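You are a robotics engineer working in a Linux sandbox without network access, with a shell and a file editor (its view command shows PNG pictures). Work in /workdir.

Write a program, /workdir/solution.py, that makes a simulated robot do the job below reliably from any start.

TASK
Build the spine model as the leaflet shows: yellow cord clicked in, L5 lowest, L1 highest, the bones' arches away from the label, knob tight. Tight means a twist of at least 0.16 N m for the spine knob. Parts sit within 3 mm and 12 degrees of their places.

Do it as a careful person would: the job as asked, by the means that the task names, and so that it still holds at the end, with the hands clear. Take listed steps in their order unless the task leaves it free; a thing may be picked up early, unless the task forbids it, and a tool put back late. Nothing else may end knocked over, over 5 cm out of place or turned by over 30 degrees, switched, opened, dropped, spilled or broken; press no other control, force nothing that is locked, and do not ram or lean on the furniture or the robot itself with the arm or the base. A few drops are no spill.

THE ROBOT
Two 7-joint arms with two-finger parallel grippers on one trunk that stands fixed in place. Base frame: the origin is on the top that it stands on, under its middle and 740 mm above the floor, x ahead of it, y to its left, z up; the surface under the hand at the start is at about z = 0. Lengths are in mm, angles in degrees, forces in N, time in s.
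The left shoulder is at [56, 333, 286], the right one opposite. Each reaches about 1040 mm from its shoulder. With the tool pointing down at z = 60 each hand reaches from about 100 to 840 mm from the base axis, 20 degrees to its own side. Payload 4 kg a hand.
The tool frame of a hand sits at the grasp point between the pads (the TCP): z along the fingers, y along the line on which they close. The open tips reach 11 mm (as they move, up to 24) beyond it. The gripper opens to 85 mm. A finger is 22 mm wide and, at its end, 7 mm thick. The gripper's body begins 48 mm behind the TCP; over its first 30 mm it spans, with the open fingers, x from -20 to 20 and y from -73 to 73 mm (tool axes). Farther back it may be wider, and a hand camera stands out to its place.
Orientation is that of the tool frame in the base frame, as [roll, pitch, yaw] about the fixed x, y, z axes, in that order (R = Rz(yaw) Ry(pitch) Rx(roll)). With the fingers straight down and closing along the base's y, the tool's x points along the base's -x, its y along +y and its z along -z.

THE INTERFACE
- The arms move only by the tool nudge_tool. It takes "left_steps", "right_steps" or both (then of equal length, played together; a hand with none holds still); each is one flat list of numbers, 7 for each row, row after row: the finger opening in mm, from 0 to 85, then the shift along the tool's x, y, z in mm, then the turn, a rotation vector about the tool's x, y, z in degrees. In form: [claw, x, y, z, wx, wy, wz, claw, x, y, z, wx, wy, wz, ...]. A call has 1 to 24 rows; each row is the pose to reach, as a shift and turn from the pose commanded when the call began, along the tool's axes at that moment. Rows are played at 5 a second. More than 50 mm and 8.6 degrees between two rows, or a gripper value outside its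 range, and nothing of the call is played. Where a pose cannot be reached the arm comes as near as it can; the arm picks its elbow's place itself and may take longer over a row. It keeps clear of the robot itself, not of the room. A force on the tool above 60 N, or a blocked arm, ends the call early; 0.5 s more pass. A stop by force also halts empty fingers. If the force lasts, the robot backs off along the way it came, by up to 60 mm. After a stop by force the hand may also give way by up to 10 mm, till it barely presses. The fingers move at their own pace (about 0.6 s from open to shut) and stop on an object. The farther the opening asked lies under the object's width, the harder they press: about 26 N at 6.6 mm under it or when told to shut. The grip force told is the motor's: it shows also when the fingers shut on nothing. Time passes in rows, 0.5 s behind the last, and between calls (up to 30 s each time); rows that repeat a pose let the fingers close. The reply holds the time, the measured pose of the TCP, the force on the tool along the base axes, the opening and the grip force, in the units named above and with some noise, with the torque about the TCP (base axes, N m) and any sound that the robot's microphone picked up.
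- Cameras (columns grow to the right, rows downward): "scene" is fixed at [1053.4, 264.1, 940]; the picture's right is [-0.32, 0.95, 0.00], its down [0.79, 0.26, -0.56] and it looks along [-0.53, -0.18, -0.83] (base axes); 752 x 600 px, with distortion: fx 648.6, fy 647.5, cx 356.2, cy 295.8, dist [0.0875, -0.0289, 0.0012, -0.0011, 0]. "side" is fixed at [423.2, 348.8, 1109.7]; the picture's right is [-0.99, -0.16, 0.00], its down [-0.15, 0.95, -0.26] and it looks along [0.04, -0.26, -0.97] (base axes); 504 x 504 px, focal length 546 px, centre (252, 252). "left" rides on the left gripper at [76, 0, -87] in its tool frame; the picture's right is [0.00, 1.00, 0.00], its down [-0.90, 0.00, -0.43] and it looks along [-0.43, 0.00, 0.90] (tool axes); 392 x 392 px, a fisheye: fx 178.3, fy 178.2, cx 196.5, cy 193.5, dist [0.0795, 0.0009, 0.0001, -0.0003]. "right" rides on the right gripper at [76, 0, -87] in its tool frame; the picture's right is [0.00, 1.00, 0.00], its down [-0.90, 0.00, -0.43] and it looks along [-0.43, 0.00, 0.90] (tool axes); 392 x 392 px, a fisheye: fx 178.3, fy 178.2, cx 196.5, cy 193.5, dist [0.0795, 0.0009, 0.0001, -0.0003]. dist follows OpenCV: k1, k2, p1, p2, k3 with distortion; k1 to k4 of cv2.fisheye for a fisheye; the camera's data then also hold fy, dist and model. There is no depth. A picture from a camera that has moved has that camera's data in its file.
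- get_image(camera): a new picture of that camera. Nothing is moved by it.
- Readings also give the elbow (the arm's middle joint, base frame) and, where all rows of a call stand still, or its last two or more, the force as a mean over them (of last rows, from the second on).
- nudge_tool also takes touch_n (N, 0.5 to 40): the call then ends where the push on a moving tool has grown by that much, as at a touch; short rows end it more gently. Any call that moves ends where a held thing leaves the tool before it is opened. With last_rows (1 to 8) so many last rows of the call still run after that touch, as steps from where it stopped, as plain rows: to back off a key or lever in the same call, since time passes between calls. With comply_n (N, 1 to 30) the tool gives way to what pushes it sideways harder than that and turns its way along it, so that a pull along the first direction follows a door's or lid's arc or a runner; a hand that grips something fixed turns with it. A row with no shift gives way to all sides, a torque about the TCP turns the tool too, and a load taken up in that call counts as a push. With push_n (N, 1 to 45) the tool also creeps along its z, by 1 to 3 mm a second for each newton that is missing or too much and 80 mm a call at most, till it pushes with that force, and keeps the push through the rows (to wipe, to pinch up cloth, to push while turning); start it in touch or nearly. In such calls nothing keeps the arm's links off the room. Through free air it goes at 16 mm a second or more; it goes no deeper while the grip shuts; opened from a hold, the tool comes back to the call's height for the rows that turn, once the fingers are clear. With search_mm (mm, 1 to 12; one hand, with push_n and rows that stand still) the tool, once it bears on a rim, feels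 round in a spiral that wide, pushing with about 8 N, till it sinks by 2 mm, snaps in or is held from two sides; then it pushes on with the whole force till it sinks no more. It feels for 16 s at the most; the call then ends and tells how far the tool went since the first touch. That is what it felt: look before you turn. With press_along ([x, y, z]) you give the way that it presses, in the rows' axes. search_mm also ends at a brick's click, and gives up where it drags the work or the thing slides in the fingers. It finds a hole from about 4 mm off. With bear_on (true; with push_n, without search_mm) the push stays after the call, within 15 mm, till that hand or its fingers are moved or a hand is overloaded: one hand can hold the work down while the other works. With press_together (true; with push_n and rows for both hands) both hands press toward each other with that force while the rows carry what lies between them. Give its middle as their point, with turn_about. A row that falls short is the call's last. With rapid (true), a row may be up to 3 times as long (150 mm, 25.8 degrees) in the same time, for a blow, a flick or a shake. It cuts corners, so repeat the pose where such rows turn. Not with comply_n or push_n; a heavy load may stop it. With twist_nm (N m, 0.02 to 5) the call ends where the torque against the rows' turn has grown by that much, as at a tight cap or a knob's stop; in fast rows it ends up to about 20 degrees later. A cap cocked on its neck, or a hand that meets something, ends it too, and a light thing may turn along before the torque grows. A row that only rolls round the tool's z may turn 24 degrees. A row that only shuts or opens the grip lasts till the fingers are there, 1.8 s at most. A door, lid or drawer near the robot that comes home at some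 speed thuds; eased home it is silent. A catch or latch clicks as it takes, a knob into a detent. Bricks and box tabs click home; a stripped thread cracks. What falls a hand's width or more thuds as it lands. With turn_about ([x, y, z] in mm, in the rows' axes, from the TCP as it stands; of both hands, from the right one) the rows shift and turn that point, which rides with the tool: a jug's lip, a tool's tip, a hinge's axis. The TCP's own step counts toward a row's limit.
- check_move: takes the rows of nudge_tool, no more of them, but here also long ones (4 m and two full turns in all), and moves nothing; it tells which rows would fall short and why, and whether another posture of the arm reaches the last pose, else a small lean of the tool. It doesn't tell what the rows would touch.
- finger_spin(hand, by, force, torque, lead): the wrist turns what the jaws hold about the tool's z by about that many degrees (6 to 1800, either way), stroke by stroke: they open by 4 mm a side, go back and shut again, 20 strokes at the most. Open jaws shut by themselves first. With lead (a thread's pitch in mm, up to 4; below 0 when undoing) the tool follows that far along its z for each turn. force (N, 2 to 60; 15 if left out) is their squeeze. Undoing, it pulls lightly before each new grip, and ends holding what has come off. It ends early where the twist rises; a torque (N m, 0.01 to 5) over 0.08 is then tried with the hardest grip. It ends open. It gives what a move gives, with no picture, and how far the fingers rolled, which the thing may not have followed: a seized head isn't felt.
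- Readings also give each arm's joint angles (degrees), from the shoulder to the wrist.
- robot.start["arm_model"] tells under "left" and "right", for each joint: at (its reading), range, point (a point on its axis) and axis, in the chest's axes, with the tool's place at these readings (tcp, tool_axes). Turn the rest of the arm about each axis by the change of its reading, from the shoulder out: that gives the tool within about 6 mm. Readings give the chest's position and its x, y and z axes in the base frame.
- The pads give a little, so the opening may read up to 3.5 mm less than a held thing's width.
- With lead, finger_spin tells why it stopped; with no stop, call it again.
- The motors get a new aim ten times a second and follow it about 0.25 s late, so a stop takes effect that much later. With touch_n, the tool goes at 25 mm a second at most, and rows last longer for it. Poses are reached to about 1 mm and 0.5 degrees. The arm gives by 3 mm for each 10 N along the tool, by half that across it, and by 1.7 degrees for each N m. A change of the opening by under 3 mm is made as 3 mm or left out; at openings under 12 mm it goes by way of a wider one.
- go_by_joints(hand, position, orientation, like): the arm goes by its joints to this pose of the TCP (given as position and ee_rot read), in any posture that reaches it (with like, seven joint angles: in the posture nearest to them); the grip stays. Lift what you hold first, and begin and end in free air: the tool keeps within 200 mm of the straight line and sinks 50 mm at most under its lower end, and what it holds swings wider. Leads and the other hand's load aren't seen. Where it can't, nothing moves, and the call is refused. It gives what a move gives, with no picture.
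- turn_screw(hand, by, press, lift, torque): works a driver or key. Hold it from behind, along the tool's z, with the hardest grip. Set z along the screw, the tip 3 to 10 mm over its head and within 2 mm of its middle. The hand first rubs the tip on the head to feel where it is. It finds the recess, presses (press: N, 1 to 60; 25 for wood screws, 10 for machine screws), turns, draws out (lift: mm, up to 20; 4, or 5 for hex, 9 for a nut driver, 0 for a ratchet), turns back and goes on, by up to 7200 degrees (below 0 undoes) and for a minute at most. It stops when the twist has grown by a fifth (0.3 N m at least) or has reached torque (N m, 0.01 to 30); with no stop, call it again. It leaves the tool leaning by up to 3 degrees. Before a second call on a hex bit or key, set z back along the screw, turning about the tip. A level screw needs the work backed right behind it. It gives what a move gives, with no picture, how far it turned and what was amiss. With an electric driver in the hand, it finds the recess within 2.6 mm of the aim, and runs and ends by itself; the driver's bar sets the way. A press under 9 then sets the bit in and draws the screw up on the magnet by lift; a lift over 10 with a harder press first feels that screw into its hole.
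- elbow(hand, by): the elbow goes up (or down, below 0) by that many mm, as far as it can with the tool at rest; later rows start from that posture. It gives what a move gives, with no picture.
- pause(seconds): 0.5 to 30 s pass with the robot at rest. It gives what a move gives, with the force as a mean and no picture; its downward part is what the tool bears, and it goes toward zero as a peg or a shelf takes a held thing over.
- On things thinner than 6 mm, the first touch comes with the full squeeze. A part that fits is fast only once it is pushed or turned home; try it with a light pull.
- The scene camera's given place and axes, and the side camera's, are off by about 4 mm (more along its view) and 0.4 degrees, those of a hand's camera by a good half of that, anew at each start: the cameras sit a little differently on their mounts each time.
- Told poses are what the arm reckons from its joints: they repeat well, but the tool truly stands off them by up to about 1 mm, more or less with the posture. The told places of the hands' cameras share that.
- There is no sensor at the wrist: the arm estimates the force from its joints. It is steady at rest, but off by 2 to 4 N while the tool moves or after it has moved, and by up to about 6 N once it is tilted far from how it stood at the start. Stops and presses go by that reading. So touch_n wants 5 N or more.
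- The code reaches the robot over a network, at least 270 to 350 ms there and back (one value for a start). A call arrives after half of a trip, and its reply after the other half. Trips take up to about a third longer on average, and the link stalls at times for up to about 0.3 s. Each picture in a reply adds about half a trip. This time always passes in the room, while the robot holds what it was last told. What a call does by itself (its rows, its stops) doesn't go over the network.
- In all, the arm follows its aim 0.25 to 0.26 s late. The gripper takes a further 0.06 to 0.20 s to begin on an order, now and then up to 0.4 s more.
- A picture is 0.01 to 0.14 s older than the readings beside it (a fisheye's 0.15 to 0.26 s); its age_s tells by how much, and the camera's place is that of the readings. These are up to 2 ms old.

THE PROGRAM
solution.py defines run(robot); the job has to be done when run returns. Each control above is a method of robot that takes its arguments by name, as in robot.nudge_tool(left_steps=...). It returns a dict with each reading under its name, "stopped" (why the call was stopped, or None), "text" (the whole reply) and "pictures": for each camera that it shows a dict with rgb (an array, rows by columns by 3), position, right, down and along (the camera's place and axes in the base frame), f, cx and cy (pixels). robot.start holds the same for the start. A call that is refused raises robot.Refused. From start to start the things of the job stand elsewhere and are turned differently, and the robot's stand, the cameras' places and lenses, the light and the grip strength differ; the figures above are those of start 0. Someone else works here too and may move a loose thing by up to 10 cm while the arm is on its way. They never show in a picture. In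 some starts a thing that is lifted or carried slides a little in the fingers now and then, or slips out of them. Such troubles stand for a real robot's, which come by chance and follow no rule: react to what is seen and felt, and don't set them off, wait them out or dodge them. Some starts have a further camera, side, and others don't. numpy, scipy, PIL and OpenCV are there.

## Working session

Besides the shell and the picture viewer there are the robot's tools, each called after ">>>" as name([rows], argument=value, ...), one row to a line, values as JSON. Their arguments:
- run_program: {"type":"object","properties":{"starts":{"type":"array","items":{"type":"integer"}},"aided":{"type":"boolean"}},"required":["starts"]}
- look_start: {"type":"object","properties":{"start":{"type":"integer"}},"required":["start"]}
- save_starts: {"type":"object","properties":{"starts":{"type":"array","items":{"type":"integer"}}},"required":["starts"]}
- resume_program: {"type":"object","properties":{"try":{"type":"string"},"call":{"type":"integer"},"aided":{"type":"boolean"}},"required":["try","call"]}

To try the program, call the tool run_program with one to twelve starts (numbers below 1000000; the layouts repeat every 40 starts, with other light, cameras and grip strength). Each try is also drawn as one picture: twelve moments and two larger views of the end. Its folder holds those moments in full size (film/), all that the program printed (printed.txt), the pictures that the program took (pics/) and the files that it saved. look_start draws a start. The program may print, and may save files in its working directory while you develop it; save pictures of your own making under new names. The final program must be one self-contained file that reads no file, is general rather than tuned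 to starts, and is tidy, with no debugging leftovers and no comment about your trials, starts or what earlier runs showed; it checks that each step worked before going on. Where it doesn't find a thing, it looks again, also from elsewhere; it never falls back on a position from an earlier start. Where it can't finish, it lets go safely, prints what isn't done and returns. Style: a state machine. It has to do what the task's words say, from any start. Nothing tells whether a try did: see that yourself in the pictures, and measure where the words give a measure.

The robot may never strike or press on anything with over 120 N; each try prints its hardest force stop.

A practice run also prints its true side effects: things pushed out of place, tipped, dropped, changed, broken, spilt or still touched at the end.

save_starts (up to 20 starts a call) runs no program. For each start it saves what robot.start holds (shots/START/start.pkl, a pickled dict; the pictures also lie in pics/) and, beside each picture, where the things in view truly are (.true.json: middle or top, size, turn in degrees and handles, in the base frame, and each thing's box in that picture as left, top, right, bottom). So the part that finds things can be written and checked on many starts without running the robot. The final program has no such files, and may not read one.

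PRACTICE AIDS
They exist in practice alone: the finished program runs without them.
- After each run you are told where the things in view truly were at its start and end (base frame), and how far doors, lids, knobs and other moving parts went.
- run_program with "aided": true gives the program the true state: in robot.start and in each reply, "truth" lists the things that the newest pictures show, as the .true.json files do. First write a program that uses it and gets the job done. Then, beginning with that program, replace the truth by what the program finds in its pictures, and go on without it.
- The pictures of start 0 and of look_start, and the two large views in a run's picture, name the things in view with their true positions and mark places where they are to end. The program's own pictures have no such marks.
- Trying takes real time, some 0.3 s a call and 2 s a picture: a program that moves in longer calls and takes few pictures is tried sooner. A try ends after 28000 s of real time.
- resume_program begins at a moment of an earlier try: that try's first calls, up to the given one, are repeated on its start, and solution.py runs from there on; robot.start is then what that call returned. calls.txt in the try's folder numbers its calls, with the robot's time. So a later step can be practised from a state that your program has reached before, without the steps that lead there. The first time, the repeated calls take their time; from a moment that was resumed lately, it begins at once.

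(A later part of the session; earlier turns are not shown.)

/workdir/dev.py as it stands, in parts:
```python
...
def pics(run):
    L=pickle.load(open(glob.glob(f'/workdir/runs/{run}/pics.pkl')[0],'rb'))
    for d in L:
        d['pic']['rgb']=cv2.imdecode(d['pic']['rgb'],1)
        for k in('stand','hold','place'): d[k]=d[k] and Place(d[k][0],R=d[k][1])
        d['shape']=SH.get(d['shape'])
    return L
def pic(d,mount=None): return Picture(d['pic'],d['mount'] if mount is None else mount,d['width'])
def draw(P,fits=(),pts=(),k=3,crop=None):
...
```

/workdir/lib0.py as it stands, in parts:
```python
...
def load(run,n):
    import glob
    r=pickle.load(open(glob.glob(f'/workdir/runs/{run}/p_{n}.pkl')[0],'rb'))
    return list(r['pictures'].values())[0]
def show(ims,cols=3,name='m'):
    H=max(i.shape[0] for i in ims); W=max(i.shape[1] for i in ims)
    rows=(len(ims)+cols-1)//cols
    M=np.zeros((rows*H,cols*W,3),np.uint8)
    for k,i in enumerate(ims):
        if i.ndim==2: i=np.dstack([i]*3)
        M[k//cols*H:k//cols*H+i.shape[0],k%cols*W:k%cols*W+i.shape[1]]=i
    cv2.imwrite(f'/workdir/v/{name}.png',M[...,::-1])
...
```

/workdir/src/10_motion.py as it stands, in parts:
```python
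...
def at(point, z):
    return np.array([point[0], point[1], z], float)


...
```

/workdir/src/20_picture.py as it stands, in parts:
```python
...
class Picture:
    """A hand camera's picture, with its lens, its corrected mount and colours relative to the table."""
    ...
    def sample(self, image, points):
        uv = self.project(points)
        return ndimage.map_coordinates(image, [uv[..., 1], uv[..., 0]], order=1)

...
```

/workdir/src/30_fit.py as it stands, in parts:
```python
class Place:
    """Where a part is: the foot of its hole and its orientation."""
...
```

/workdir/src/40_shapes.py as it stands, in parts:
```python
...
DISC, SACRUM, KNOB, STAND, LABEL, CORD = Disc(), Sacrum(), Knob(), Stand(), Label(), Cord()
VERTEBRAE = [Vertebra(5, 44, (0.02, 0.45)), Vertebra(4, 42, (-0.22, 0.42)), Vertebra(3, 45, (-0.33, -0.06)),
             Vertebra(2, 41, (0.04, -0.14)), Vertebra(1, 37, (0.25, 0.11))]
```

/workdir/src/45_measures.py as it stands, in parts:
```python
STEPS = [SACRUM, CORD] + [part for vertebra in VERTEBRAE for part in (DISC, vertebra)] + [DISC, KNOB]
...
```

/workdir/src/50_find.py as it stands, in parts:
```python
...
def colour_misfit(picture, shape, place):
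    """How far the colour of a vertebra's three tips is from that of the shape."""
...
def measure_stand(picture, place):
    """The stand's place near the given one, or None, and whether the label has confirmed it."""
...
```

View /workdir/v/m.png

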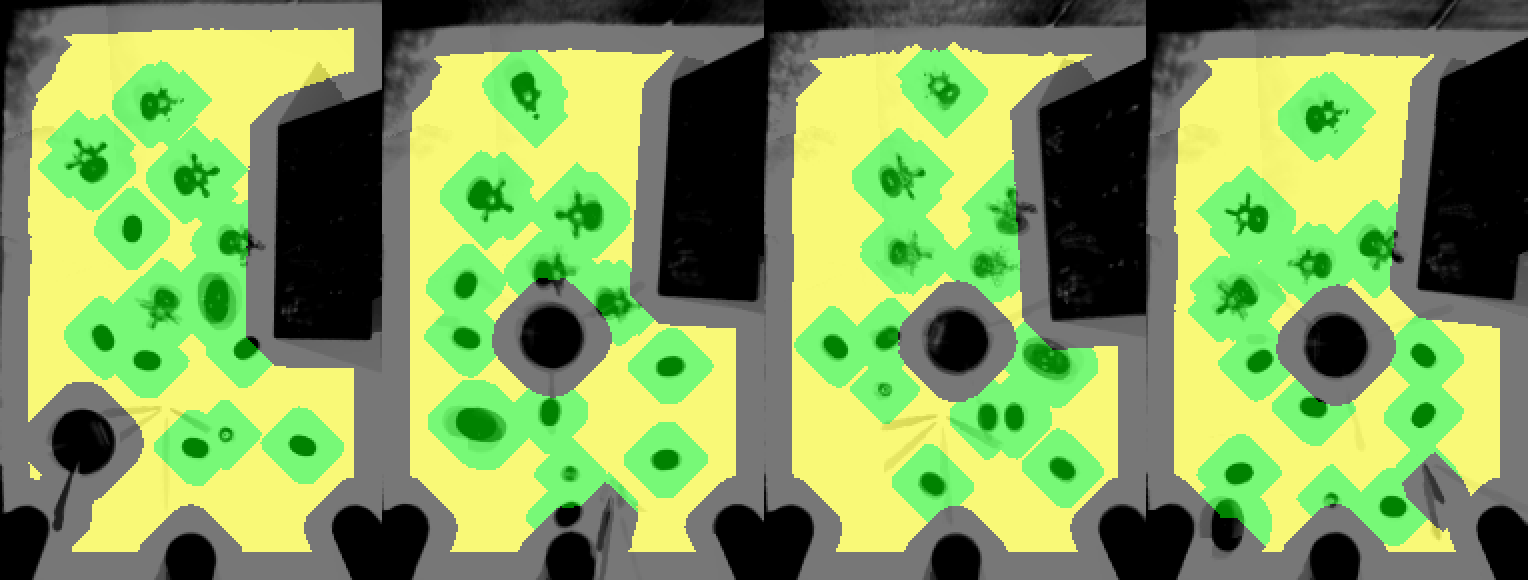

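```bash
cd /workdir; ls runs/034_start990438/pics | grep png | tr '\n' ' '; sed -n 315,335p runs/034_start990438/calls.txt | cut -c1-200; cat runs/034_start990438/pics/$(ls runs/034_start990438/pics | tail -2 | head -1)
```

```text
000_left.png 000_right.png 000_scene.png 000_side.png 008_left.png 010_left.png 013_left.png 016_left.png 018_left.png 026_left.png 029_left.png 031_left.png 034_left.png 036_left.png 041_left.png 045_left.png 050_left.png 056_left.png 058_left.png 066_left.png 074_left.png 079_left.png 081_left.png 088_left.png 096_left.png 102_left.png 104_left.png 110_left.png 119_left.png 123_left.png 125_left.png 131_left.png 139_left.png 141_left.png 145_left.png 148_left.png 155_left.png 162_left.png 170_right.png 172_right.png 175_right.png 177_right.png 179_right.png 183_right.png 187_right.png 190_right.png 195_right.png 197_right.png 210_right.png 212_right.png 217_right.png 225_right.png 229_right.png 232_right.png 238_right.png 246_right.png 250_right.png 252_right.png 259_right.png 266_right.png 270_right.png 272_right.png 278_right.png 285_right.png 289_right.png 292_right.png 297_right.png 304_right.png 311_left.png 313_left.png 318_left.png 327_left.png 333_right.png 335_right.png 351_left.png 353_left.png 359_left.png 366_left.png 368_left.png 370_left.png 373_left.png 377_left.png 380_left.png 382_left.png 384_left.png 386_left.png 388_left.png 390_left.png 395_left.png 397_left.png 403_left.png 406_left.png 409_left.png 411_left.png 413_left.png 415_left.png 418_left.png 420_left.png 424_left.png 428_left.png 431_left.png 433_left.png 435_left.png 437_left.png 439_left.png 441_left.png 446_left.png 449_left.png 452_left.png 454_left.png 456_left.png 458_left.png 460_left.png 462_left.png 466_left.png 469_left.png 472_left.png 474_left.png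 476_left.png 478_left.png 480_left.png 482_left.png 487_left.png 490_left.png 493_left.png 495_left.png 497_left.png 499_left.png 501_left.png 503_left.png 508_left.png 511_left.png 514_left.png 516_left.png 518_left.png 520_left.png 522_left.png 524_left.png 528_left.png 531_left.png 534_left.png 536_left.png 538_left.png 540_left.png 542_left.png 544_left.png 315 687.7 s nudge_tool
316 692.1 s nudge_tool
317 692.4 s get_image
318 694.0 s nudge_tool
319 697.0 s nudge_tool
320 700.0 s nudge_tool
321 701.4 s nudge_tool
322 703.3 s nudge_tool
323 704.9 s nudge_tool
324 705.2 s get_image
325 708.2 s nudge_tool
326 708.5 s get_image
327 711.6 s nudge_tool
328 711.9 s get_image
329 712.4 s check_move
330 715.8 s nudge_tool
331 716.1 s get_image
332 716.7 s check_move
333 720.6 s nudge_tool
334 721.0 s get_image
335 721.6 s check_move
{"position": [419.8, -126.8, 417.7], "right": [-1.0, -0.001, -0.0007], "down": [-0.0011, 0.9022, 0.4312], "along": [0.0003, 0.4312, -0.9022], "f": 178.3, "cx": 196.5, "cy": 193.5, "fy": 178.2, "dist": [0.0795, 0.0009, 0.0001, -0.0003], "model": "fisheye", "age_s": 0.24}
```

```bash
cd /workdir; cat >> dev.py <<'E'
import json
from PIL import Image
def lp(run,n,c='left',mount=np.zeros(6),width=85.0):
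    d=json.load(open(f'/workdir/runs/{run}/pics/{n:03d}_{c}.json'))
    d={k:(np.array(v) if isinstance(v,list) else v) for k,v in d.items()}
    d['rgb']=np.array(Image.open(f'/workdir/runs/{run}/pics/{n:03d}_{c}.png').convert('RGB'))
    return Picture(d,mount,width)
E
cat > /tmp/a.py <<'E'
from dev import *
ims=[]
for n in (359,366,368,370):
    P=lp('034_start990438',n)
    ims.append(draw(P,k=3,crop=(80,20,310,260)))
show(ims,2)
E
python - < /tmp/a.py
```

```text
(no output)
```

View /workdir/v/m.png

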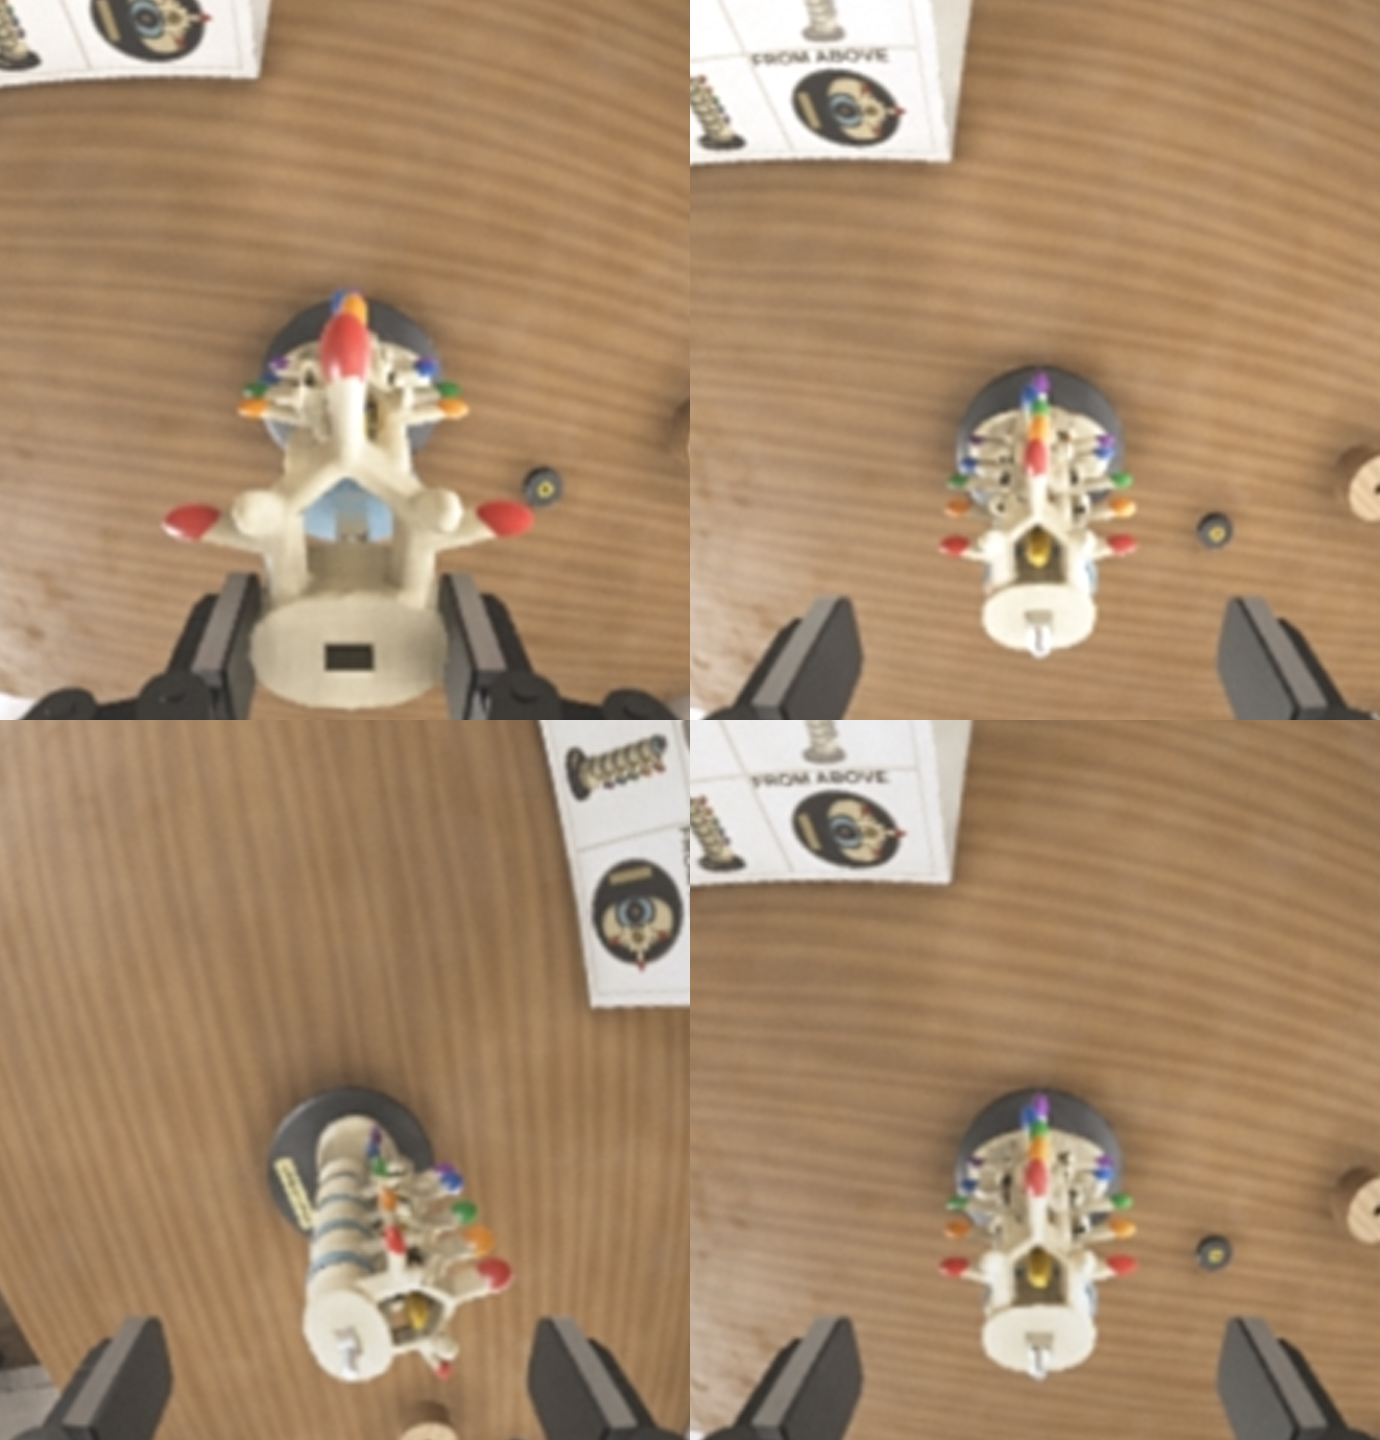

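```bash
cd /workdir; cat > /tmp/a.py <<'E'
from dev import *
P0=lp('034_start990438',359,width=43)
st,ok=measure_stand(lp('034_start990438',368),Place([462,22,0],-173)); print(st.p,st.yaw,ok)
L1=VERTEBRAE[4]
ims=[]
for n in (366,368,370):
    P=lp('034_start990438',n)
    pl=Place(at(st.p,197),st.yaw)
    look,_,pts=L1.probes[0]
    cool=P.blue-P.red
    print(n,P.brightness,'pale',P.sample(P.looks['pale'],pl(pts)).round(2),'blue',P.sample(P.looks['blue'],pl(pts)).mean().round(2),'cool',P.sample(cool,pl(pts)).round(2),'misfit',colour_misfit(P,L1,pl))
    print('  rgb',np.stack([P.sample(P.rgb[...,k],pl(pts)) for k in range(3)],1).mean(0))
    ims.append(draw(P,pts=[pl(pts),pl(L1.tips)],k=4,crop=(130,130,270,260)))
    ims.append(cv2.resize((P.looks['pale']*255).astype(np.uint8),None,fx=4,fy=4)[520:1040,520:1080])
show(ims[0::2]+ims[1::2],3)
E
python - < /tmp/a.py; grep -n "def seat" -A12 src/60_plan.py
```

```text
[463.88940573  21.58706456   0.        ] -173.640982119687 True
366 144.52183532714844 pale [1. 1. 1. 1. 1. 1. 1. 1. 1. 1. 1. 1.] blue 0.41 cool [0.46 0.46 0.44 0.42 0.44 0.45 0.45 0.43 0.46 0.51 0.46 0.46] misfit -0.536324801854513
  rgb [251.95235 248.35248 235.03174]
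368 132.48973083496094 pale [1. 1. 1. 1. 1. 1. 1. 1. 1. 1. 1. 1.] blue 0.37 cool [0.47 0.45 0.44 0.43 0.43 0.43 0.43 0.44 0.45 0.46 0.49 0.46] misfit -0.4487187920677628
  rgb [227.50377 223.2747  210.51363]
370 133.36831665039062 pale [1. 1. 1. 1. 1. 1. 1. 1. 1. 1. 1. 1.] blue 0.39 cool [0.46 0.46 0.43 0.44 0.45 0.45 0.45 0.42 0.43 0.48 0.46 0.46] misfit -0.5455782581240253
  rgb [231.46135 227.43895 214.39485]
155:    def seat(self):
156-        """The height at which the next part comes to rest on the rod."""
157-        return STAND.height + sum(shape.height for shape in self.built if shape is not CORD)
158-
159-    def on_stand(self, z, local=(0, 0, 0), turned=0.0):
160-        return Place(at(self.stand(local), z), self.stand.yaw + turned)
161-
162-    def next_place(self):
163-        """Where the next part is to end."""
164-        if STEPS[len(self.built)] is CORD:
165-            return self.on_stand(CORD_SEAT, SACRUM.socket)
166-        return self.on_stand(self.seat())
167-
```

View /workdir/v/m.png

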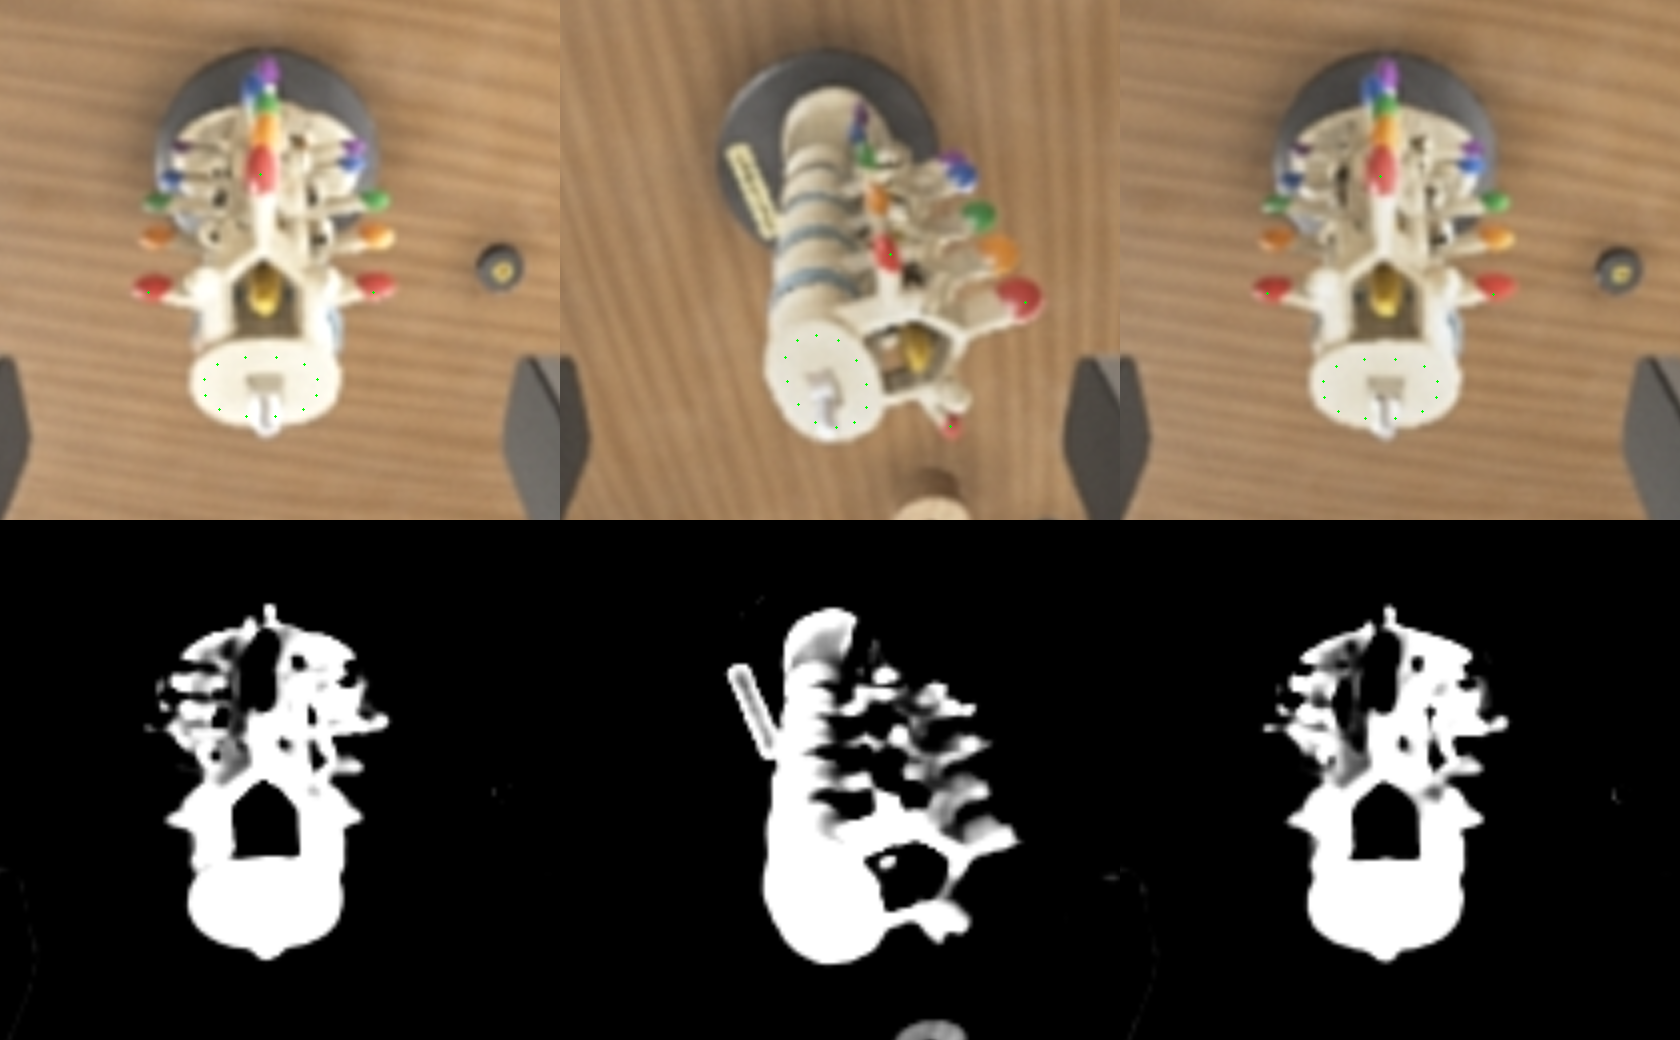

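```bash
cd /workdir; cat devhooks.py; ls runs | cut -c1-3 | uniq -c | tr '\n' ' '; ls runs/*/pics.pkl | wc -l; nproc
```

```text
import pickle as _pk, traceback as _tb, time as _tm
_LOG, _PICS, _J = [], [], {}


def _f(v):
    if isinstance(v, (float, np.floating)): return f"{v:.2f}" if abs(v) < 10 else f"{v:.1f}"
    if isinstance(v, np.ndarray): return "[" + " ".join(_f(float(x)) for x in v.ravel()) + "]"
    if isinstance(v, (list, tuple)): return "(" + " ".join(_f(x) for x in v) + ")"
    return str(v)


def note(*a):
    j = _J.get('j')
    t = max(float(x.reply.get('time', 0)) for x in j.arms) if j else 0
    _LOG.append(f"{t:.0f} p{len(_PICS) - 1} " + " ".join(_f(x) for x in a))
    if not j: print(_LOG[-1])
    else: open('log.txt', 'a').write(_LOG[-1] + "\n")


_look = Arm.look
def _look2(self):
    P = _look(self); j = _J['j']
    d = dict(P.data); d['rgb'] = cv2.imencode('.png', np.ascontiguousarray(d['rgb']))[1]
    pl = lambda q: None if q is None else (q.p.copy(), q.R.copy())
    _PICS.append(dict(pic=d, arm=self.name, mount=self.mount.copy(), width=self.width(), pose=self.measured(), state=_J.get('s'),
                      built=len(j.layout.built), stand=pl(j.layout.stand), hold=pl(j.hold), shape=j.plan and j.plan.thing.shape.name,
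                      place=j.plan and pl(j.plan.thing.place), loose=[(t.shape.name, pl(t.place)) for t in j.layout.loose]))
    return P
Arm.look = _look2

_follow = Arm.follow
def _follow2(self, *a, **k):
    ok = _follow(self, *a, **k)
    extra = [x for x in self.reply['text'].split('chest axes')[-1].split('\n')[1:] if x and 'changed by as much' not in x]
    if extra: note('  reply', _J.get('s'), self.measured()[0], self.width(), [x[:150] for x in extra])
    return ok
Arm.follow = _follow2

def _wrap_state(name):
    f = getattr(Job, name)
    def g(self):
        _J['s'] = name
        try: return f(self)
        except Exception as e:
            note("SETBACK", name, e, "" if isinstance(e, (Setback, self.robot.Refused)) else "BUG " + _tb.format_exc()); raise
    setattr(Job, name, g)
for _s in State:
    if _s is not State.END: _wrap_state(_s.name.lower())


def run(robot):
    j = _J['j'] = Job(robot); t0 = _tm.time()
    try:
        j.run()
    except Exception:
        print(_tb.format_exc()[-900:]); note(_tb.format_exc())
    note('real', _tm.time() - t0)
    _pk.dump(_PICS, open('pics.pkl', 'wb'))
      1 003       1 004       1 005       1 007       1 008       1 009       6 010       1 011       1 012       1 013       1 014       1 015       1 016       1 017       4 018       1 019       1 020       6 021       3 022      12 023       6 024       6 025       8 026       6 027       8 028      12 029       1 030      12 031      12 032      12 033      12 034 108
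2
```

```bash
cd /workdir; cat > /tmp/a.py <<'E'
from dev import *
import os
rows=[]
for f in sorted(glob.glob('runs/0[23]*/pics.pkl')):
    run=f.split('/')[1]
    if int(run[:3])<23: continue
    try: L=pics(run)
    except Exception as e: print(run,e); continue
    for i,d in enumerate(L):
        if d['state']!='check' or d['stand'] is None: continue
        shape=STEPS[d['built']]
        if shape in (CORD,KNOB): continue
        z=20+sum(s.height for s in STEPS[:d['built']] if s is not CORD)
        pl=Place(at(d['stand'].p,z),d['stand'].yaw)
        P=pic(d); pts=pl(shape.probes[0][2])
        cool=P.blue-P.red
        rgb=np.stack([P.sample(P.rgb[...,k],pts) for k in range(3)],1)
        nxt=[e['built'] for e in L[i+1:i+2]]
        rows.append(dict(run=run,i=i,name=shape.name,ok=(not nxt) or nxt[0]>d['built'],cool=np.median(P.sample(cool,pts)),rgb=np.median(rgb,0),
           blue=P.sample(P.looks['blue'],pts).mean(),pale=P.sample(P.looks['pale'],pts).mean(),br=P.brightness,
           mis=colour_misfit(P,shape,pl) if shape in VERTEBRAE else 0,
           other=[colour_misfit(P,s,pl) for s in VERTEBRAE] if shape in VERTEBRAE else ([colour_misfit(P,STEPS[d['built']+1],Place(at(pl.p,z+9),pl.yaw))] if shape is DISC and STEPS[d['built']+1] in VERTEBRAE else None)))
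pickle.dump(rows,open('/tmp/rows.pkl','wb')); print(len(rows))
E
time python - < /tmp/a.py
```

```text
785
real	3m10.390s
user	2m51.304s
sys	0m15.554s
```

```bash
cd /workdir; cat > /tmp/a.py <<'E'
import pickle,numpy as np
R=pickle.load(open('/tmp/rows.pkl','rb'))
pc=lambda v:np.percentile(v,[0,1,5,50,95,99,100]).round(2)
for nm in ('sacrum','L5','L4','L3','L2','L1','disc'):
    S=[r for r in R if r['name']==nm and r['ok']]
    print(nm,len(S),'cool',pc([r['cool'] for r in S]),'\n   blue',pc([r['blue'] for r in S]),'\n   B/R',pc([np.log(r['rgb'][2]/r['rgb'][0]) for r in S]),'\n   pale',pc([r['pale'] for r in S]),'\n   mis',pc([r['mis'] for r in S]))
print('misfit of the next bone while absent',pc([r['other'][0] for r in R if r['name']=='disc' and r['other'] and r['ok']]))
for r in R:
    if not r['ok']: print('NOT',r['run'],r['i'],r['name'],round(r['cool'],2),r['rgb'].round(),round(r['blue'],2),round(r['pale'],2),round(r['mis'],2))
print()
D=sorted([r for r in R if r['name']=='disc' and r['ok']],key=lambda r:r['cool'])
for r in D[:12]: print(r['run'],r['i'],round(r['cool'],2),r['rgb'].round(),round(r['blue'],2),round(r['br']))
print()
D=sorted([r for r in R if r['name']!='disc' and r['ok']],key=lambda r:-r['cool'])
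for r in D[:8]: print(r['run'],r['i'],r['name'],round(r['cool'],2),r['rgb'].round(),round(r['blue'],2),round(r['br']))
print()
D=sorted([r for r in R if r['name']!='disc' and r['ok']],key=lambda r:-r['rgb'][2]/r['rgb'][0])
for r in D[:8]: print(r['run'],r['i'],r['name'],round(r['cool'],2),r['rgb'].round(),round(r['blue'],2),round(r['br']))
print()
D=sorted([r for r in R if r['name']=='disc' and r['ok']],key=lambda r:r['rgb'][2]/r['rgb'][0])
for r in D[:8]: print(r['run'],r['i'],r['name'],round(r['cool'],2),r['rgb'].round(),round(r['blue'],2),round(r['br']))
E
python - < /tmp/a.py
```

```text
sacrum 88 cool [0.26 0.28 0.32 0.42 0.47 0.48 0.51] 
   blue [0.   0.   0.   0.2  0.41 0.53 0.65] 
   B/R [-0.32 -0.23 -0.17 -0.08 -0.01  0.01  0.02] 
   pale [0.85 0.91 0.95 0.97 1.   1.   1.  ] 
   mis [0. 0. 0. 0. 0. 0. 0.]
L5 61 cool [0.24 0.27 0.29 0.35 0.42 0.43 0.44] 
   blue [0.   0.   0.   0.02 0.21 0.26 0.28] 
   B/R [-0.27 -0.26 -0.24 -0.14 -0.01 -0.    0.  ] 
   pale [0.67 0.68 0.7  0.97 1.   1.   1.  ] 
   mis [-0.48 -0.46 -0.4  -0.2  -0.13 -0.09 -0.08]
L4 61 cool [0.29 0.29 0.3  0.36 0.42 0.44 0.45] 
   blue [0.   0.   0.   0.03 0.2  0.31 0.32] 
   B/R [-0.29 -0.26 -0.22 -0.15 -0.03 -0.    0.  ] 
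   pale [0.67 0.67 0.73 0.96 0.99 1.   1.  ] 
   mis [-0.45 -0.45 -0.42 -0.24 -0.19 -0.18 -0.17]
L3 61 cool [0.28 0.29 0.3  0.36 0.42 0.44 0.45] 
   blue [0.   0.   0.   0.04 0.22 0.31 0.34] 
   B/R [-0.28 -0.27 -0.23 -0.14 -0.04  0.    0.01] 
   pale [0.67 0.7  0.9  0.95 0.99 1.   1.  ] 
   mis [-0.41 -0.4  -0.28 -0.19 -0.12 -0.1  -0.1 ]
L2 61 cool [0.25 0.27 0.3  0.36 0.42 0.44 0.45] 
   blue [0.   0.   0.   0.03 0.24 0.28 0.33] 
   B/R [-0.27 -0.26 -0.23 -0.15 -0.06 -0.01 -0.01] 
   pale [0.77 0.77 0.82 0.98 1.   1.   1.  ] 
   mis [-0.5  -0.46 -0.38 -0.24 -0.15 -0.13 -0.12]
L1 61 cool [0.26 0.28 0.33 0.4  0.44 0.44 0.44] 
   blue [0.   0.   0.   0.14 0.29 0.34 0.34] 
   B/R [-0.22 -0.22 -0.19 -0.11 -0.03  0.    0.  ] 
   pale [0.89 0.95 1.   1.   1.   1.   1.  ] 
   mis [-0.62 -0.61 -0.6  -0.32 -0.23 -0.2  -0.19]
disc 366 cool [0.6  0.65 0.67 0.72 0.74 0.76 0.79] 
   blue [0.87 0.87 0.88 0.89 1.   1.   1.  ] 
   B/R [0.11 0.13 0.14 0.23 0.31 0.34 0.34] 
   pale [0.87 0.87 0.88 0.89 1.   1.   1.  ] 
   mis [0. 0. 0. 0. 0. 0. 0.]
misfit of the next bone while absent [-0.17 -0.15 -0.14  0.15  0.26  0.3   0.36]
NOT 023_start51 62 L4 0.43 [237. 224. 213.] 0.28 0.81 -0.43
NOT 029_start84 28 L5 0.39 [224. 217. 200.] 0.07 0.7 -0.33
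NOT 029_start85 28 L5 0.51 [255. 254. 236.] 0.62 0.98 -0.25
NOT 029_start85 29 L5 0.52 [254. 254. 236.] 0.55 0.97 -0.38
NOT 029_start85 40 L4 0.48 [254. 252. 228.] 0.43 0.96 -0.28
NOT 029_start85 41 L4 0.49 [255. 255. 230.] 0.44 0.91 -0.41
NOT 029_start85 60 L3 0.56 [255. 255. 247.] 0.73 0.96 -0.25
NOT 029_start85 61 L3 0.47 [254. 247. 226.] 0.36 0.87 -0.39
NOT 029_start88 39 L5 0.4 [240. 232. 211.] 0.1 0.67 -0.44
NOT 031_start101 38 L5 0.39 [221. 222. 215.] 0.06 0.69 -0.44
NOT 031_start95 42 disc 0.29 [144. 136. 120.] 0.0 0.94 0
NOT 031_start95 43 disc 0.3 [137. 128. 114.] 0.0 0.99 0
NOT 031_start95 44 disc 0.29 [148. 139. 121.] 0.0 0.97 0
NOT 032_start107 30 L5 0.46 [254. 250. 231.] 0.41 0.99 -0.17
NOT 032_start107 105 L1 0.45 [238. 228. 214.] 0.4 1.0 -0.4
NOT 032_start110 80 L1 0.46 [255. 254. 235.] 0.44 1.0 -0.23
NOT 032_start112 28 L5 0.39 [236. 229. 212.] 0.1 0.72 -0.46
NOT 032_start112 47 L4 0.39 [254. 248. 231.] 0.15 0.69 -0.41
NOT 032_start114 104 disc 0.33 [222. 213. 199.] 0.0 0.89 0
NOT 032_start114 105 disc 0.35 [237. 227. 213.] 0.01 0.92 0
NOT 032_start114 106 disc 0.36 [214. 207. 198.] 0.05 0.91 0
NOT 033_start111 36 L5 0.45 [254. 254. 242.] 0.37 0.99 -0.3
NOT 033_start116 75 L1 0.45 [255. 254. 247.] 0.4 1.0 -0.3
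NOT 033_start118 38 L5 0.39 [239. 230. 212.] 0.08 0.72 -0.44
NOT 033_start121 64 L4 0.45 [229. 235. 233.] 0.34 0.97 -0.26
NOT 033_start121 103 L1 0.45 [243. 235. 227.] 0.39 1.0 -0.3

033_start117 86 0.6 [206. 231. 252.] 0.98 143
032_start111 87 0.64 [190. 206. 221.] 1.0 143
033_start120 108 0.64 [185. 209. 231.] 1.0 147
033_start111 80 0.65 [192. 209. 226.] 1.0 146
033_start117 76 0.65 [185. 205. 227.] 0.89 148
031_start100 86 0.65 [201. 225. 244.] 1.0 154
031_start100 74 0.65 [183. 205. 222.] 0.91 155
031_start99 134 0.66 [198. 231. 254.] 0.99 155
023_start60 72 0.66 [191. 205. 214.] 0.9 147
033_start116 88 0.66 [198. 217. 238.] 1.0 150
033_start122 80 0.66 [188. 205. 220.] 1.0 134
023_start60 31 0.66 [162. 181. 193.] 0.88 137

023_start48 16 sacrum 0.51 [255. 254. 245.] 0.65 153
026_start73 16 sacrum 0.48 [255. 254. 247.] 0.52 154
027_start73 16 sacrum 0.47 [255. 253. 246.] 0.45 155
028_start64 16 sacrum 0.47 [236. 232. 228.] 0.42 137
025_start64 16 sacrum 0.47 [236. 233. 229.] 0.41 139
023_start58 16 sacrum 0.47 [255. 252. 244.] 0.4 151
027_start74 17 sacrum 0.46 [255. 244. 235.] 0.4 146
031_start104 16 sacrum 0.46 [254. 252. 246.] 0.38 151

031_start101 26 sacrum 0.43 [226. 231. 232.] 0.22 139
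023_start59 16 sacrum 0.44 [239. 242. 242.] 0.3 154
033_start120 66 L3 0.44 [214. 213. 216.] 0.27 135
033_start120 58 L4 0.44 [217. 214. 218.] 0.26 135
033_start120 102 L1 0.43 [225. 223. 226.] 0.28 142
031_start99 38 L5 0.42 [253. 254. 254.] 0.19 163
031_start99 72 L3 0.42 [254. 254. 254.] 0.18 162
026_start70 16 sacrum 0.46 [221. 222. 221.] 0.37 138

023_start60 84 disc 0.66 [189. 202. 210.] 1.0 135
023_start60 72 disc 0.66 [191. 205. 214.] 0.9 147
032_start107 110 disc 0.67 [202. 218. 229.] 1.0 142
023_start60 63 disc 0.67 [172. 187. 195.] 0.88 140
032_start107 83 disc 0.68 [196. 214. 223.] 0.88 147
032_start107 75 disc 0.7 [159. 174. 181.] 0.88 120
032_start107 99 disc 0.68 [177. 193. 202.] 0.97 131
032_start109 106 disc 0.7 [183. 196. 210.] 1.0 131
```

```bash
cd /workdir; for n in cord knob sacrum; do echo $n; grep -h "seated $n" runs/02[3-9]*/log.txt runs/03*/log.txt | awk '{print $5}' | sort -n | tr '\n' ' '; echo; done; echo; grep -h SETBACK runs/029*/log.txt runs/03*/log.txt | cut -d' ' -f4- | sed 's/L[1-5]/Ln/' | cut -c1-70 | sort | uniq -c | sort -rn; cat src/10_motion.py
```

```text
cord
0.05 0.48 0.59 0.65 0.69 0.71 0.71 0.84 0.84 0.88 0.88 0.91 0.93 0.93 0.93 0.94 0.94 0.95 0.95 0.96 0.97 0.97 0.97 0.97 0.97 0.98 0.98 0.98 0.98 0.98 0.98 0.98 0.98 0.99 0.99 0.99 0.99 0.99 0.99 0.99 0.99 1.00 1.00 1.00 1.00 1.00 1.00 1.00 1.00 1.00 1.00 1.00 1.00 1.00 1.00 1.00 1.00 1.00 1.00 1.00 1.00 1.00 1.00 1.00 1.00 1.00 1.00 1.00 1.00 1.00 1.00 1.00 1.00 1.00 1.00 1.00 1.00 1.00 
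knob
0.03 0.21 0.25 0.82 0.91 0.95 1.00 1.00 1.00 1.00 1.00 1.00 1.00 1.00 1.00 1.00 1.00 1.00 1.00 1.00 1.00 1.00 1.00 1.00 1.00 1.00 1.00 1.00 1.00 1.00 1.00 1.00 1.00 1.00 1.00 1.00 1.00 1.00 1.00 1.00 1.00 1.00 1.00 1.00 1.00 1.00 1.00 1.00 1.00 1.00 1.00 1.00 1.00 1.00 1.00 1.00 1.00 1.00 1.00 1.00 1.00 1.00 1.00 
sacrum
0.85 0.92 0.95 0.95 0.95 0.96 0.96 0.96 0.96 0.96 0.96 0.96 0.96 0.96 0.96 0.96 0.96 0.96 0.96 0.96 0.96 0.96 0.96 0.96 0.96 0.96 0.96 0.96 0.96 0.96 0.96 0.96 0.96 0.96 0.96 0.97 0.97 0.97 0.97 0.97 0.97 0.97 0.97 0.97 0.97 0.97 0.97 0.97 0.97 0.97 0.97 0.97 0.97 0.97 0.97 0.98 0.98 0.98 0.98 0.98 0.98 0.98 0.98 0.98 0.98 0.98 0.98 0.98 0.99 0.99 0.99 0.99 0.99 0.99 0.99 1.00 1.00 1.00 1.00 1.00 1.00 1.00 1.00 1.00 1.00 1.00 1.00 1.00 

     16 carry the disc has slipped from the fingers 
     13 pick the Ln has slipped from the fingers 
     12 carry the Ln has slipped from the fingers 
      9 choose the disc is not to be seen 
      5 approach the disc is not where it was 
      4 approach the Ln is not where it was 
      3 pick the grip on the disc is 0.0 mm wide 
      3 approach the sacrum is not where it was 
      2 thread the disc has slipped from the fingers 
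      2 choose the Ln is out of reach 
      2 check the disc is not in its place 
      1 tighten the knob does not get tight 
      1 finish the left arm did not get where it was sent 
      1 carry the sacrum has slipped from the fingers 
      1 calibrate the camera's pictures do not agree 
      1 approach the left arm did not get where it was sent 
"""Builds the spine model: finds the parts with the hand cameras and threads them on in the leaflet's order."""
from contextlib import suppress
from enum import Enum, auto
from itertools import islice, product

import cv2
import numpy as np
from scipy import ndimage
from scipy.optimize import least_squares, linear_sum_assignment, minimize
from scipy.spatial import cKDTree, distance
from scipy.spatial.transform import Rotation

# Moving the arms. Lengths are in mm and angles in degrees, in the base frame.

UP = np.array([0.0, 0.0, 1.0])
FINGERS_DOWN = np.diag([-1.0, 1.0, -1.0])
TRAVEL_Z = 305.0
HIGH_Z = 380.0


def turn(axis, degrees):
    return Rotation.from_euler(axis, degrees, degrees=True).as_matrix()


def heading(degrees):
    return np.array([np.cos(np.radians(degrees)), np.sin(np.radians(degrees)), 0.0])


def bearing(vector):
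    return float(np.degrees(np.arctan2(vector[1], vector[0])))


def wrap(degrees, period=360.0):
    return (degrees + period / 2) % period - period / 2


def at(point, z):
    return np.array([point[0], point[1], z], float)


def apart(a, b):
    return float(np.hypot(a[0] - b[0], a[1] - b[1]))


class Setback(Exception):
    """A step did not work; the state machine decides how to go on."""


class Pose:
    """A tool pose. The camera looks along yaw; a positive tilt swings the fingers that way."""

    def __init__(self, p, yaw, tilt=0.0):
        self.p, self.yaw, self.tilt = np.array(p, float), float(yaw), float(tilt)
        self.R = turn("z", yaw) @ turn("y", -tilt) @ FINGERS_DOWN

    def moved(self, shift):
        return Pose(self.p + shift, self.yaw, self.tilt)

    def level(self, z):
        return Pose(at(self.p, z), self.yaw, self.tilt)

    def back(self, distance):
        return self.moved(-distance * self.R[:, 2])


def pose_like(p, R, yaw):
    """The pose nearest to the axes R, with its yaw on the turn nearest to the given one."""
    yaw += wrap(bearing(R[:, 1]) - 90 - yaw)
    return Pose(p, yaw, np.degrees(np.arctan2(R[:, 2] @ heading(yaw), -R[2, 2])))


def line(a, b, step=45.0):
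    n = int(np.ceil(max(np.linalg.norm(b.p - a.p) / step, np.hypot(b.yaw - a.yaw, b.tilt - a.tilt) / 8.2, 1)))
    return [Pose(a.p + t * (b.p - a.p), a.yaw + t * (b.yaw - a.yaw), a.tilt + t * (b.tilt - a.tilt))
            for t in np.arange(1, n + 1) / n]


class Arm:
    """One arm. Keeps track of the commanded pose and plays paths as rows."""

    def __init__(self, robot, name):
        self.robot, self.name = robot, name
        self.sign = 1 if name == "left" else -1
        model = robot.start["arm_model"][name]
        joints = np.array(model["point"]) + robot.start["chest position"]
        self.shoulder = at(joints[0], joints[1][2])
        self.upper_arm, self.forearm = np.linalg.norm(joints[[3, 5]] - joints[[1, 3]], axis=1)
        self.span = self.upper_arm + self.forearm - 8
        self.hand_length = np.linalg.norm(np.array(model["tcp"]) - model["point"][5])
        self.parking = self.aloft(62, 150)
        self.reply = robot.start
        self.opening = 85.0
        self.mount = np.zeros(6)
        self.parked = self.calibrated = False
        self.adopt()

    def read(self, name):
        return np.array(self.reply[f"{self.name}_{name}"], float)

    def measured(self):
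        return self.read("position"), turn("xyz", self.read("ee_rot"))

    def adopt(self):
        """Takes the measured pose as the commanded one."""
        p, self.R = self.measured()
        roll = 165 - self.read("joint angles")[6]
        self.pose = pose_like(p, self.R, bearing(p - self.shoulder) + self.sign * roll)

    def roll(self, pose):
        """How far the wrist is wound: 0 with the camera toward the shoulder, usable from about 10 to 330."""
        return self.sign * (pose.yaw - bearing(pose.p - self.shoulder))

    def wound(self, pose):
        """The same pose with its yaw on the turn that the wrist can take."""
        roll = self.roll(pose)
        return Pose(pose.p, pose.yaw + self.sign * (wrap(roll - 170) + 170 - roll), pose.tilt)

    def aloft(self, outward, roll):
        """A high pose at an easy distance, swung so many degrees out to the arm's own side."""
        return Pose(at(self.shoulder, HIGH_Z) + 470 * heading(self.sign * outward), self.sign * (outward + roll))

    def wrist(self, pose):
        return pose.back(self.hand_length).p

    def stretch(self, pose):
        return float(np.linalg.norm(self.wrist(pose) - self.shoulder))

    def reaches(self, pose):
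        return (self.stretch(pose) < self.span - 3 and apart(self.wrist(pose), self.shoulder) > 225
                and abs(wrap(self.roll(pose) - 170)) < 168)

    def links(self, pose):
        """Points along the upper arm and the forearm, with the elbow somewhat short of its highest."""
        length, wrist = self.stretch(pose), self.wrist(pose)
        way = (wrist - self.shoulder) / length
        along = (length ** 2 + self.upper_arm ** 2 - self.forearm ** 2) / (2 * length)
        rise = (UP - way[2] * way) / np.linalg.norm(UP - way[2] * way)
        elbow = self.shoulder + along * way + 0.7 * np.sqrt(max(self.upper_arm ** 2 - along ** 2, 0)) * rise
        return np.r_[np.linspace(self.shoulder, elbow, 14)[3:], np.linspace(elbow, wrist, 12)]

    def above(self, pose, z=TRAVEL_Z):
        """The pose raised to z, drawn toward the shoulder as far as the reach demands."""
        pose = pose.level(z)
        inward = -heading(bearing(pose.p - self.shoulder))
        for _ in range(80):
            if self.stretch(pose) < self.span - 12:
                break
            pose = pose.moved(5 * inward)
        return pose

    def arc(self, a, b, bow=0.0):
        """A swing about the shoulder, bowed to one side by so many millimetres."""
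        ends = np.array([[apart(q.p, self.shoulder), bearing(q.p - self.shoulder), q.p[2], q.yaw, q.tilt]
                         for q in (a, b)])
        change = ends[1] - ends[0]
        length = np.linalg.norm([change[0], np.radians(change[1]) * ends[:, 0].max(), change[2]])
        n = int(np.ceil(max((length + np.pi * abs(bow)) / 45, np.hypot(change[3], change[4]) / 8.2, 1)))
        shares, aside = np.arange(1, n + 1) / n, bow * heading(bearing(b.p - a.p) + 90)
        return [Pose(at(self.shoulder, z) + r * heading(az) + np.sin(np.pi * share) * aside, yaw, tilt)
                for share, (r, az, z, yaw, tilt) in zip(shares, ends[0] + shares[:, None] * change)]

    def route(self, a, b):
        """Up to travel height, across, and down to b."""
        top_a = self.above(a, max(a.p[2], TRAVEL_Z))
        top_b = self.above(b, max(b.p[2], TRAVEL_Z))
        path = line(a, top_a) if np.linalg.norm(top_a.p - a.p) > 3 else []
        path += self.arc(top_a, top_b)
        return path + (line(top_b, b) if np.linalg.norm(top_b.p - b.p) > 0.1 else [])

    def rows(self, path):
        """The path as 24 rows at most. Their rotation vectors run on past half a turn."""
        rows, spin = [], np.zeros(3)
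        for q in path:
            short = Rotation.from_matrix(self.R.T @ q.R).as_rotvec(degrees=True)
            same = short * (1 + np.array([[0], [-360], [360]]) / (np.linalg.norm(short) + 1e-9))
            spin = same[np.argmin(np.linalg.norm(same - spin, axis=1))]
            rows.append([self.opening, *(self.R.T @ (q.p - self.pose.p)), *spin])
        kept = np.linspace(0, len(rows) - 1, 25)[1:].round().astype(int) if len(rows) > 24 else slice(None)
        return {f"{self.name}_steps": np.array(rows)[kept].ravel().tolist()}

    def can(self, path):
        """Asks the robot whether the arm can follow the path from where it is."""
        try:
            verdict = self.robot.check_move(**self.rows(path))["text"]
        except self.robot.Refused as refusal:
            verdict = f"would fall short: {refusal}"
        if "fall short" in verdict: note('  cannot', len(path), verdict[:260])  # DEV
        return "fall short" not in verdict

    def follow(self, path, opening=None, rest=1, **options):
        """Plays a path. Returns False where it ended early."""
        if opening is not None:
            self.opening = float(opening)
        path = list(path) + [path[-1]] * rest
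        self.parked = False
        for first in range(0, len(path), 24):
            part = path[first:first + 24]
            self.reply = self.robot.nudge_tool(**self.rows(part), **options)
            if self.reply["stopped"] or "out of reach" in self.reply["text"]:
                if not options: note('  short', self.name, part[-1].p, self.roll(part[-1]), part[-1].tilt, self.measured()[0], self.read('joint angles'), self.read('elbow'), self.reply['text'].split('chest axes')[-1][40:])  # DEV
                self.adopt()
                return False
            self.pose, self.R = part[-1], part[-1].R
        return True

    def mend_drift(self, tolerance):
        """At rest in free air, the measured position shows where the commanded one really is."""
        drift = self.read("position") - self.pose.p
        if np.linalg.norm(drift) > tolerance:
            note('  drift', self.name, drift)  # DEV
            self.pose = self.pose.moved(drift)

    def unfold(self, pose):
        """Goes to a high pose by the joints, into the elbow-up posture that all paths reckon with."""
        pose = self.wound(pose)
        like = [-self.sign * bearing(pose.p - self.shoulder), 20, 0, 80, 0, 80, 180 - self.roll(pose)]
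        self.reply = self.robot.go_by_joints(
            hand=self.name, position=pose.p.tolist(), like=like,
            orientation=Rotation.from_matrix(pose.R).as_euler("xyz", degrees=True).tolist())
        self.parked = False
        self.adopt()

    def untwist(self):
        """Close to the shoulder the upper arm can tip over backward and stay so; this rights it."""
        outward = self.sign * bearing(self.pose.p - self.shoulder)
        if abs(wrap(self.read("joint angles")[0] + outward)) > 100:
            note('UNTWIST', self.name, self.pose.p, self.read("joint angles"))  # DEV
            self.move(line(self.pose, self.above(self.pose, HIGH_Z)))
            self.unfold(self.aloft(np.clip(outward, -50, 60), self.roll(self.pose)))
            note('  untwisted', self.pose.p, self.read("joint angles"))  # DEV

    def raise_elbow(self):
        """Long rolls of the wrist swing the elbow aside; this brings it up again."""
        way, elbow = self.wrist(self.pose) - self.shoulder, self.read("elbow") - self.shoulder
        side = np.cross(UP, way)
        if abs(elbow @ side) > 0.7 * (elbow @ np.cross(way, side)) / np.linalg.norm(way):
            with suppress(self.robot.Refused):
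                self.reply = self.robot.elbow(hand=self.name, by=300)

    def spin(self, degrees, **options):
        self.reply = self.robot.finger_spin(hand=self.name, by=degrees, **options)
        self.opening = min(self.width(), 85.0)
        self.adopt()
        return self.reply

    def go(self, pose, step=45.0, **options):
        return self.follow(line(self.pose, pose, step), **options)

    def move(self, path, **options):
        if not self.follow(path, **options):
            raise Setback(f"the {self.name} arm did not get where it was sent")

    def travel(self, pose, **options):
        self.move(self.route(self.pose, pose), **options)
        self.mend_drift(2.5)
        self.raise_elbow()

    def rise(self):
        """Goes up to travel height, straight up at first. A tilted hand rights itself where the wrist demands it."""
        if self.pose.p[2] < TRAVEL_Z - 1:
            clear = self.pose.level(min(self.pose.p[2] + 90, TRAVEL_Z))
            clear = clear if self.reaches(clear) else self.pose
            upright = self.above(Pose(clear.p, clear.yaw))
            ways = [line(self.pose, clear, 30) + line(clear, top) for top in (self.above(clear), upright)]
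            self.move(ways[0] if abs(clear.tilt) < 5 else next(filter(self.can, ways), line(self.pose, upright)))

    def park(self):
        """Swings the arm out to its own side, clear of the table."""
        if not self.parked:
            self.travel(self.parking)
            self.parked = True

    def grip(self, opening):
        self.follow([self.pose], opening=opening)
        return self.width()

    def width(self):
        return float(self.read("gripper_width"))

    def look(self):
        """A picture from the hand's camera."""
        picture = self.robot.get_image(camera=self.name)["pictures"][self.name]
        return Picture(picture, self.mount, self.width())
```

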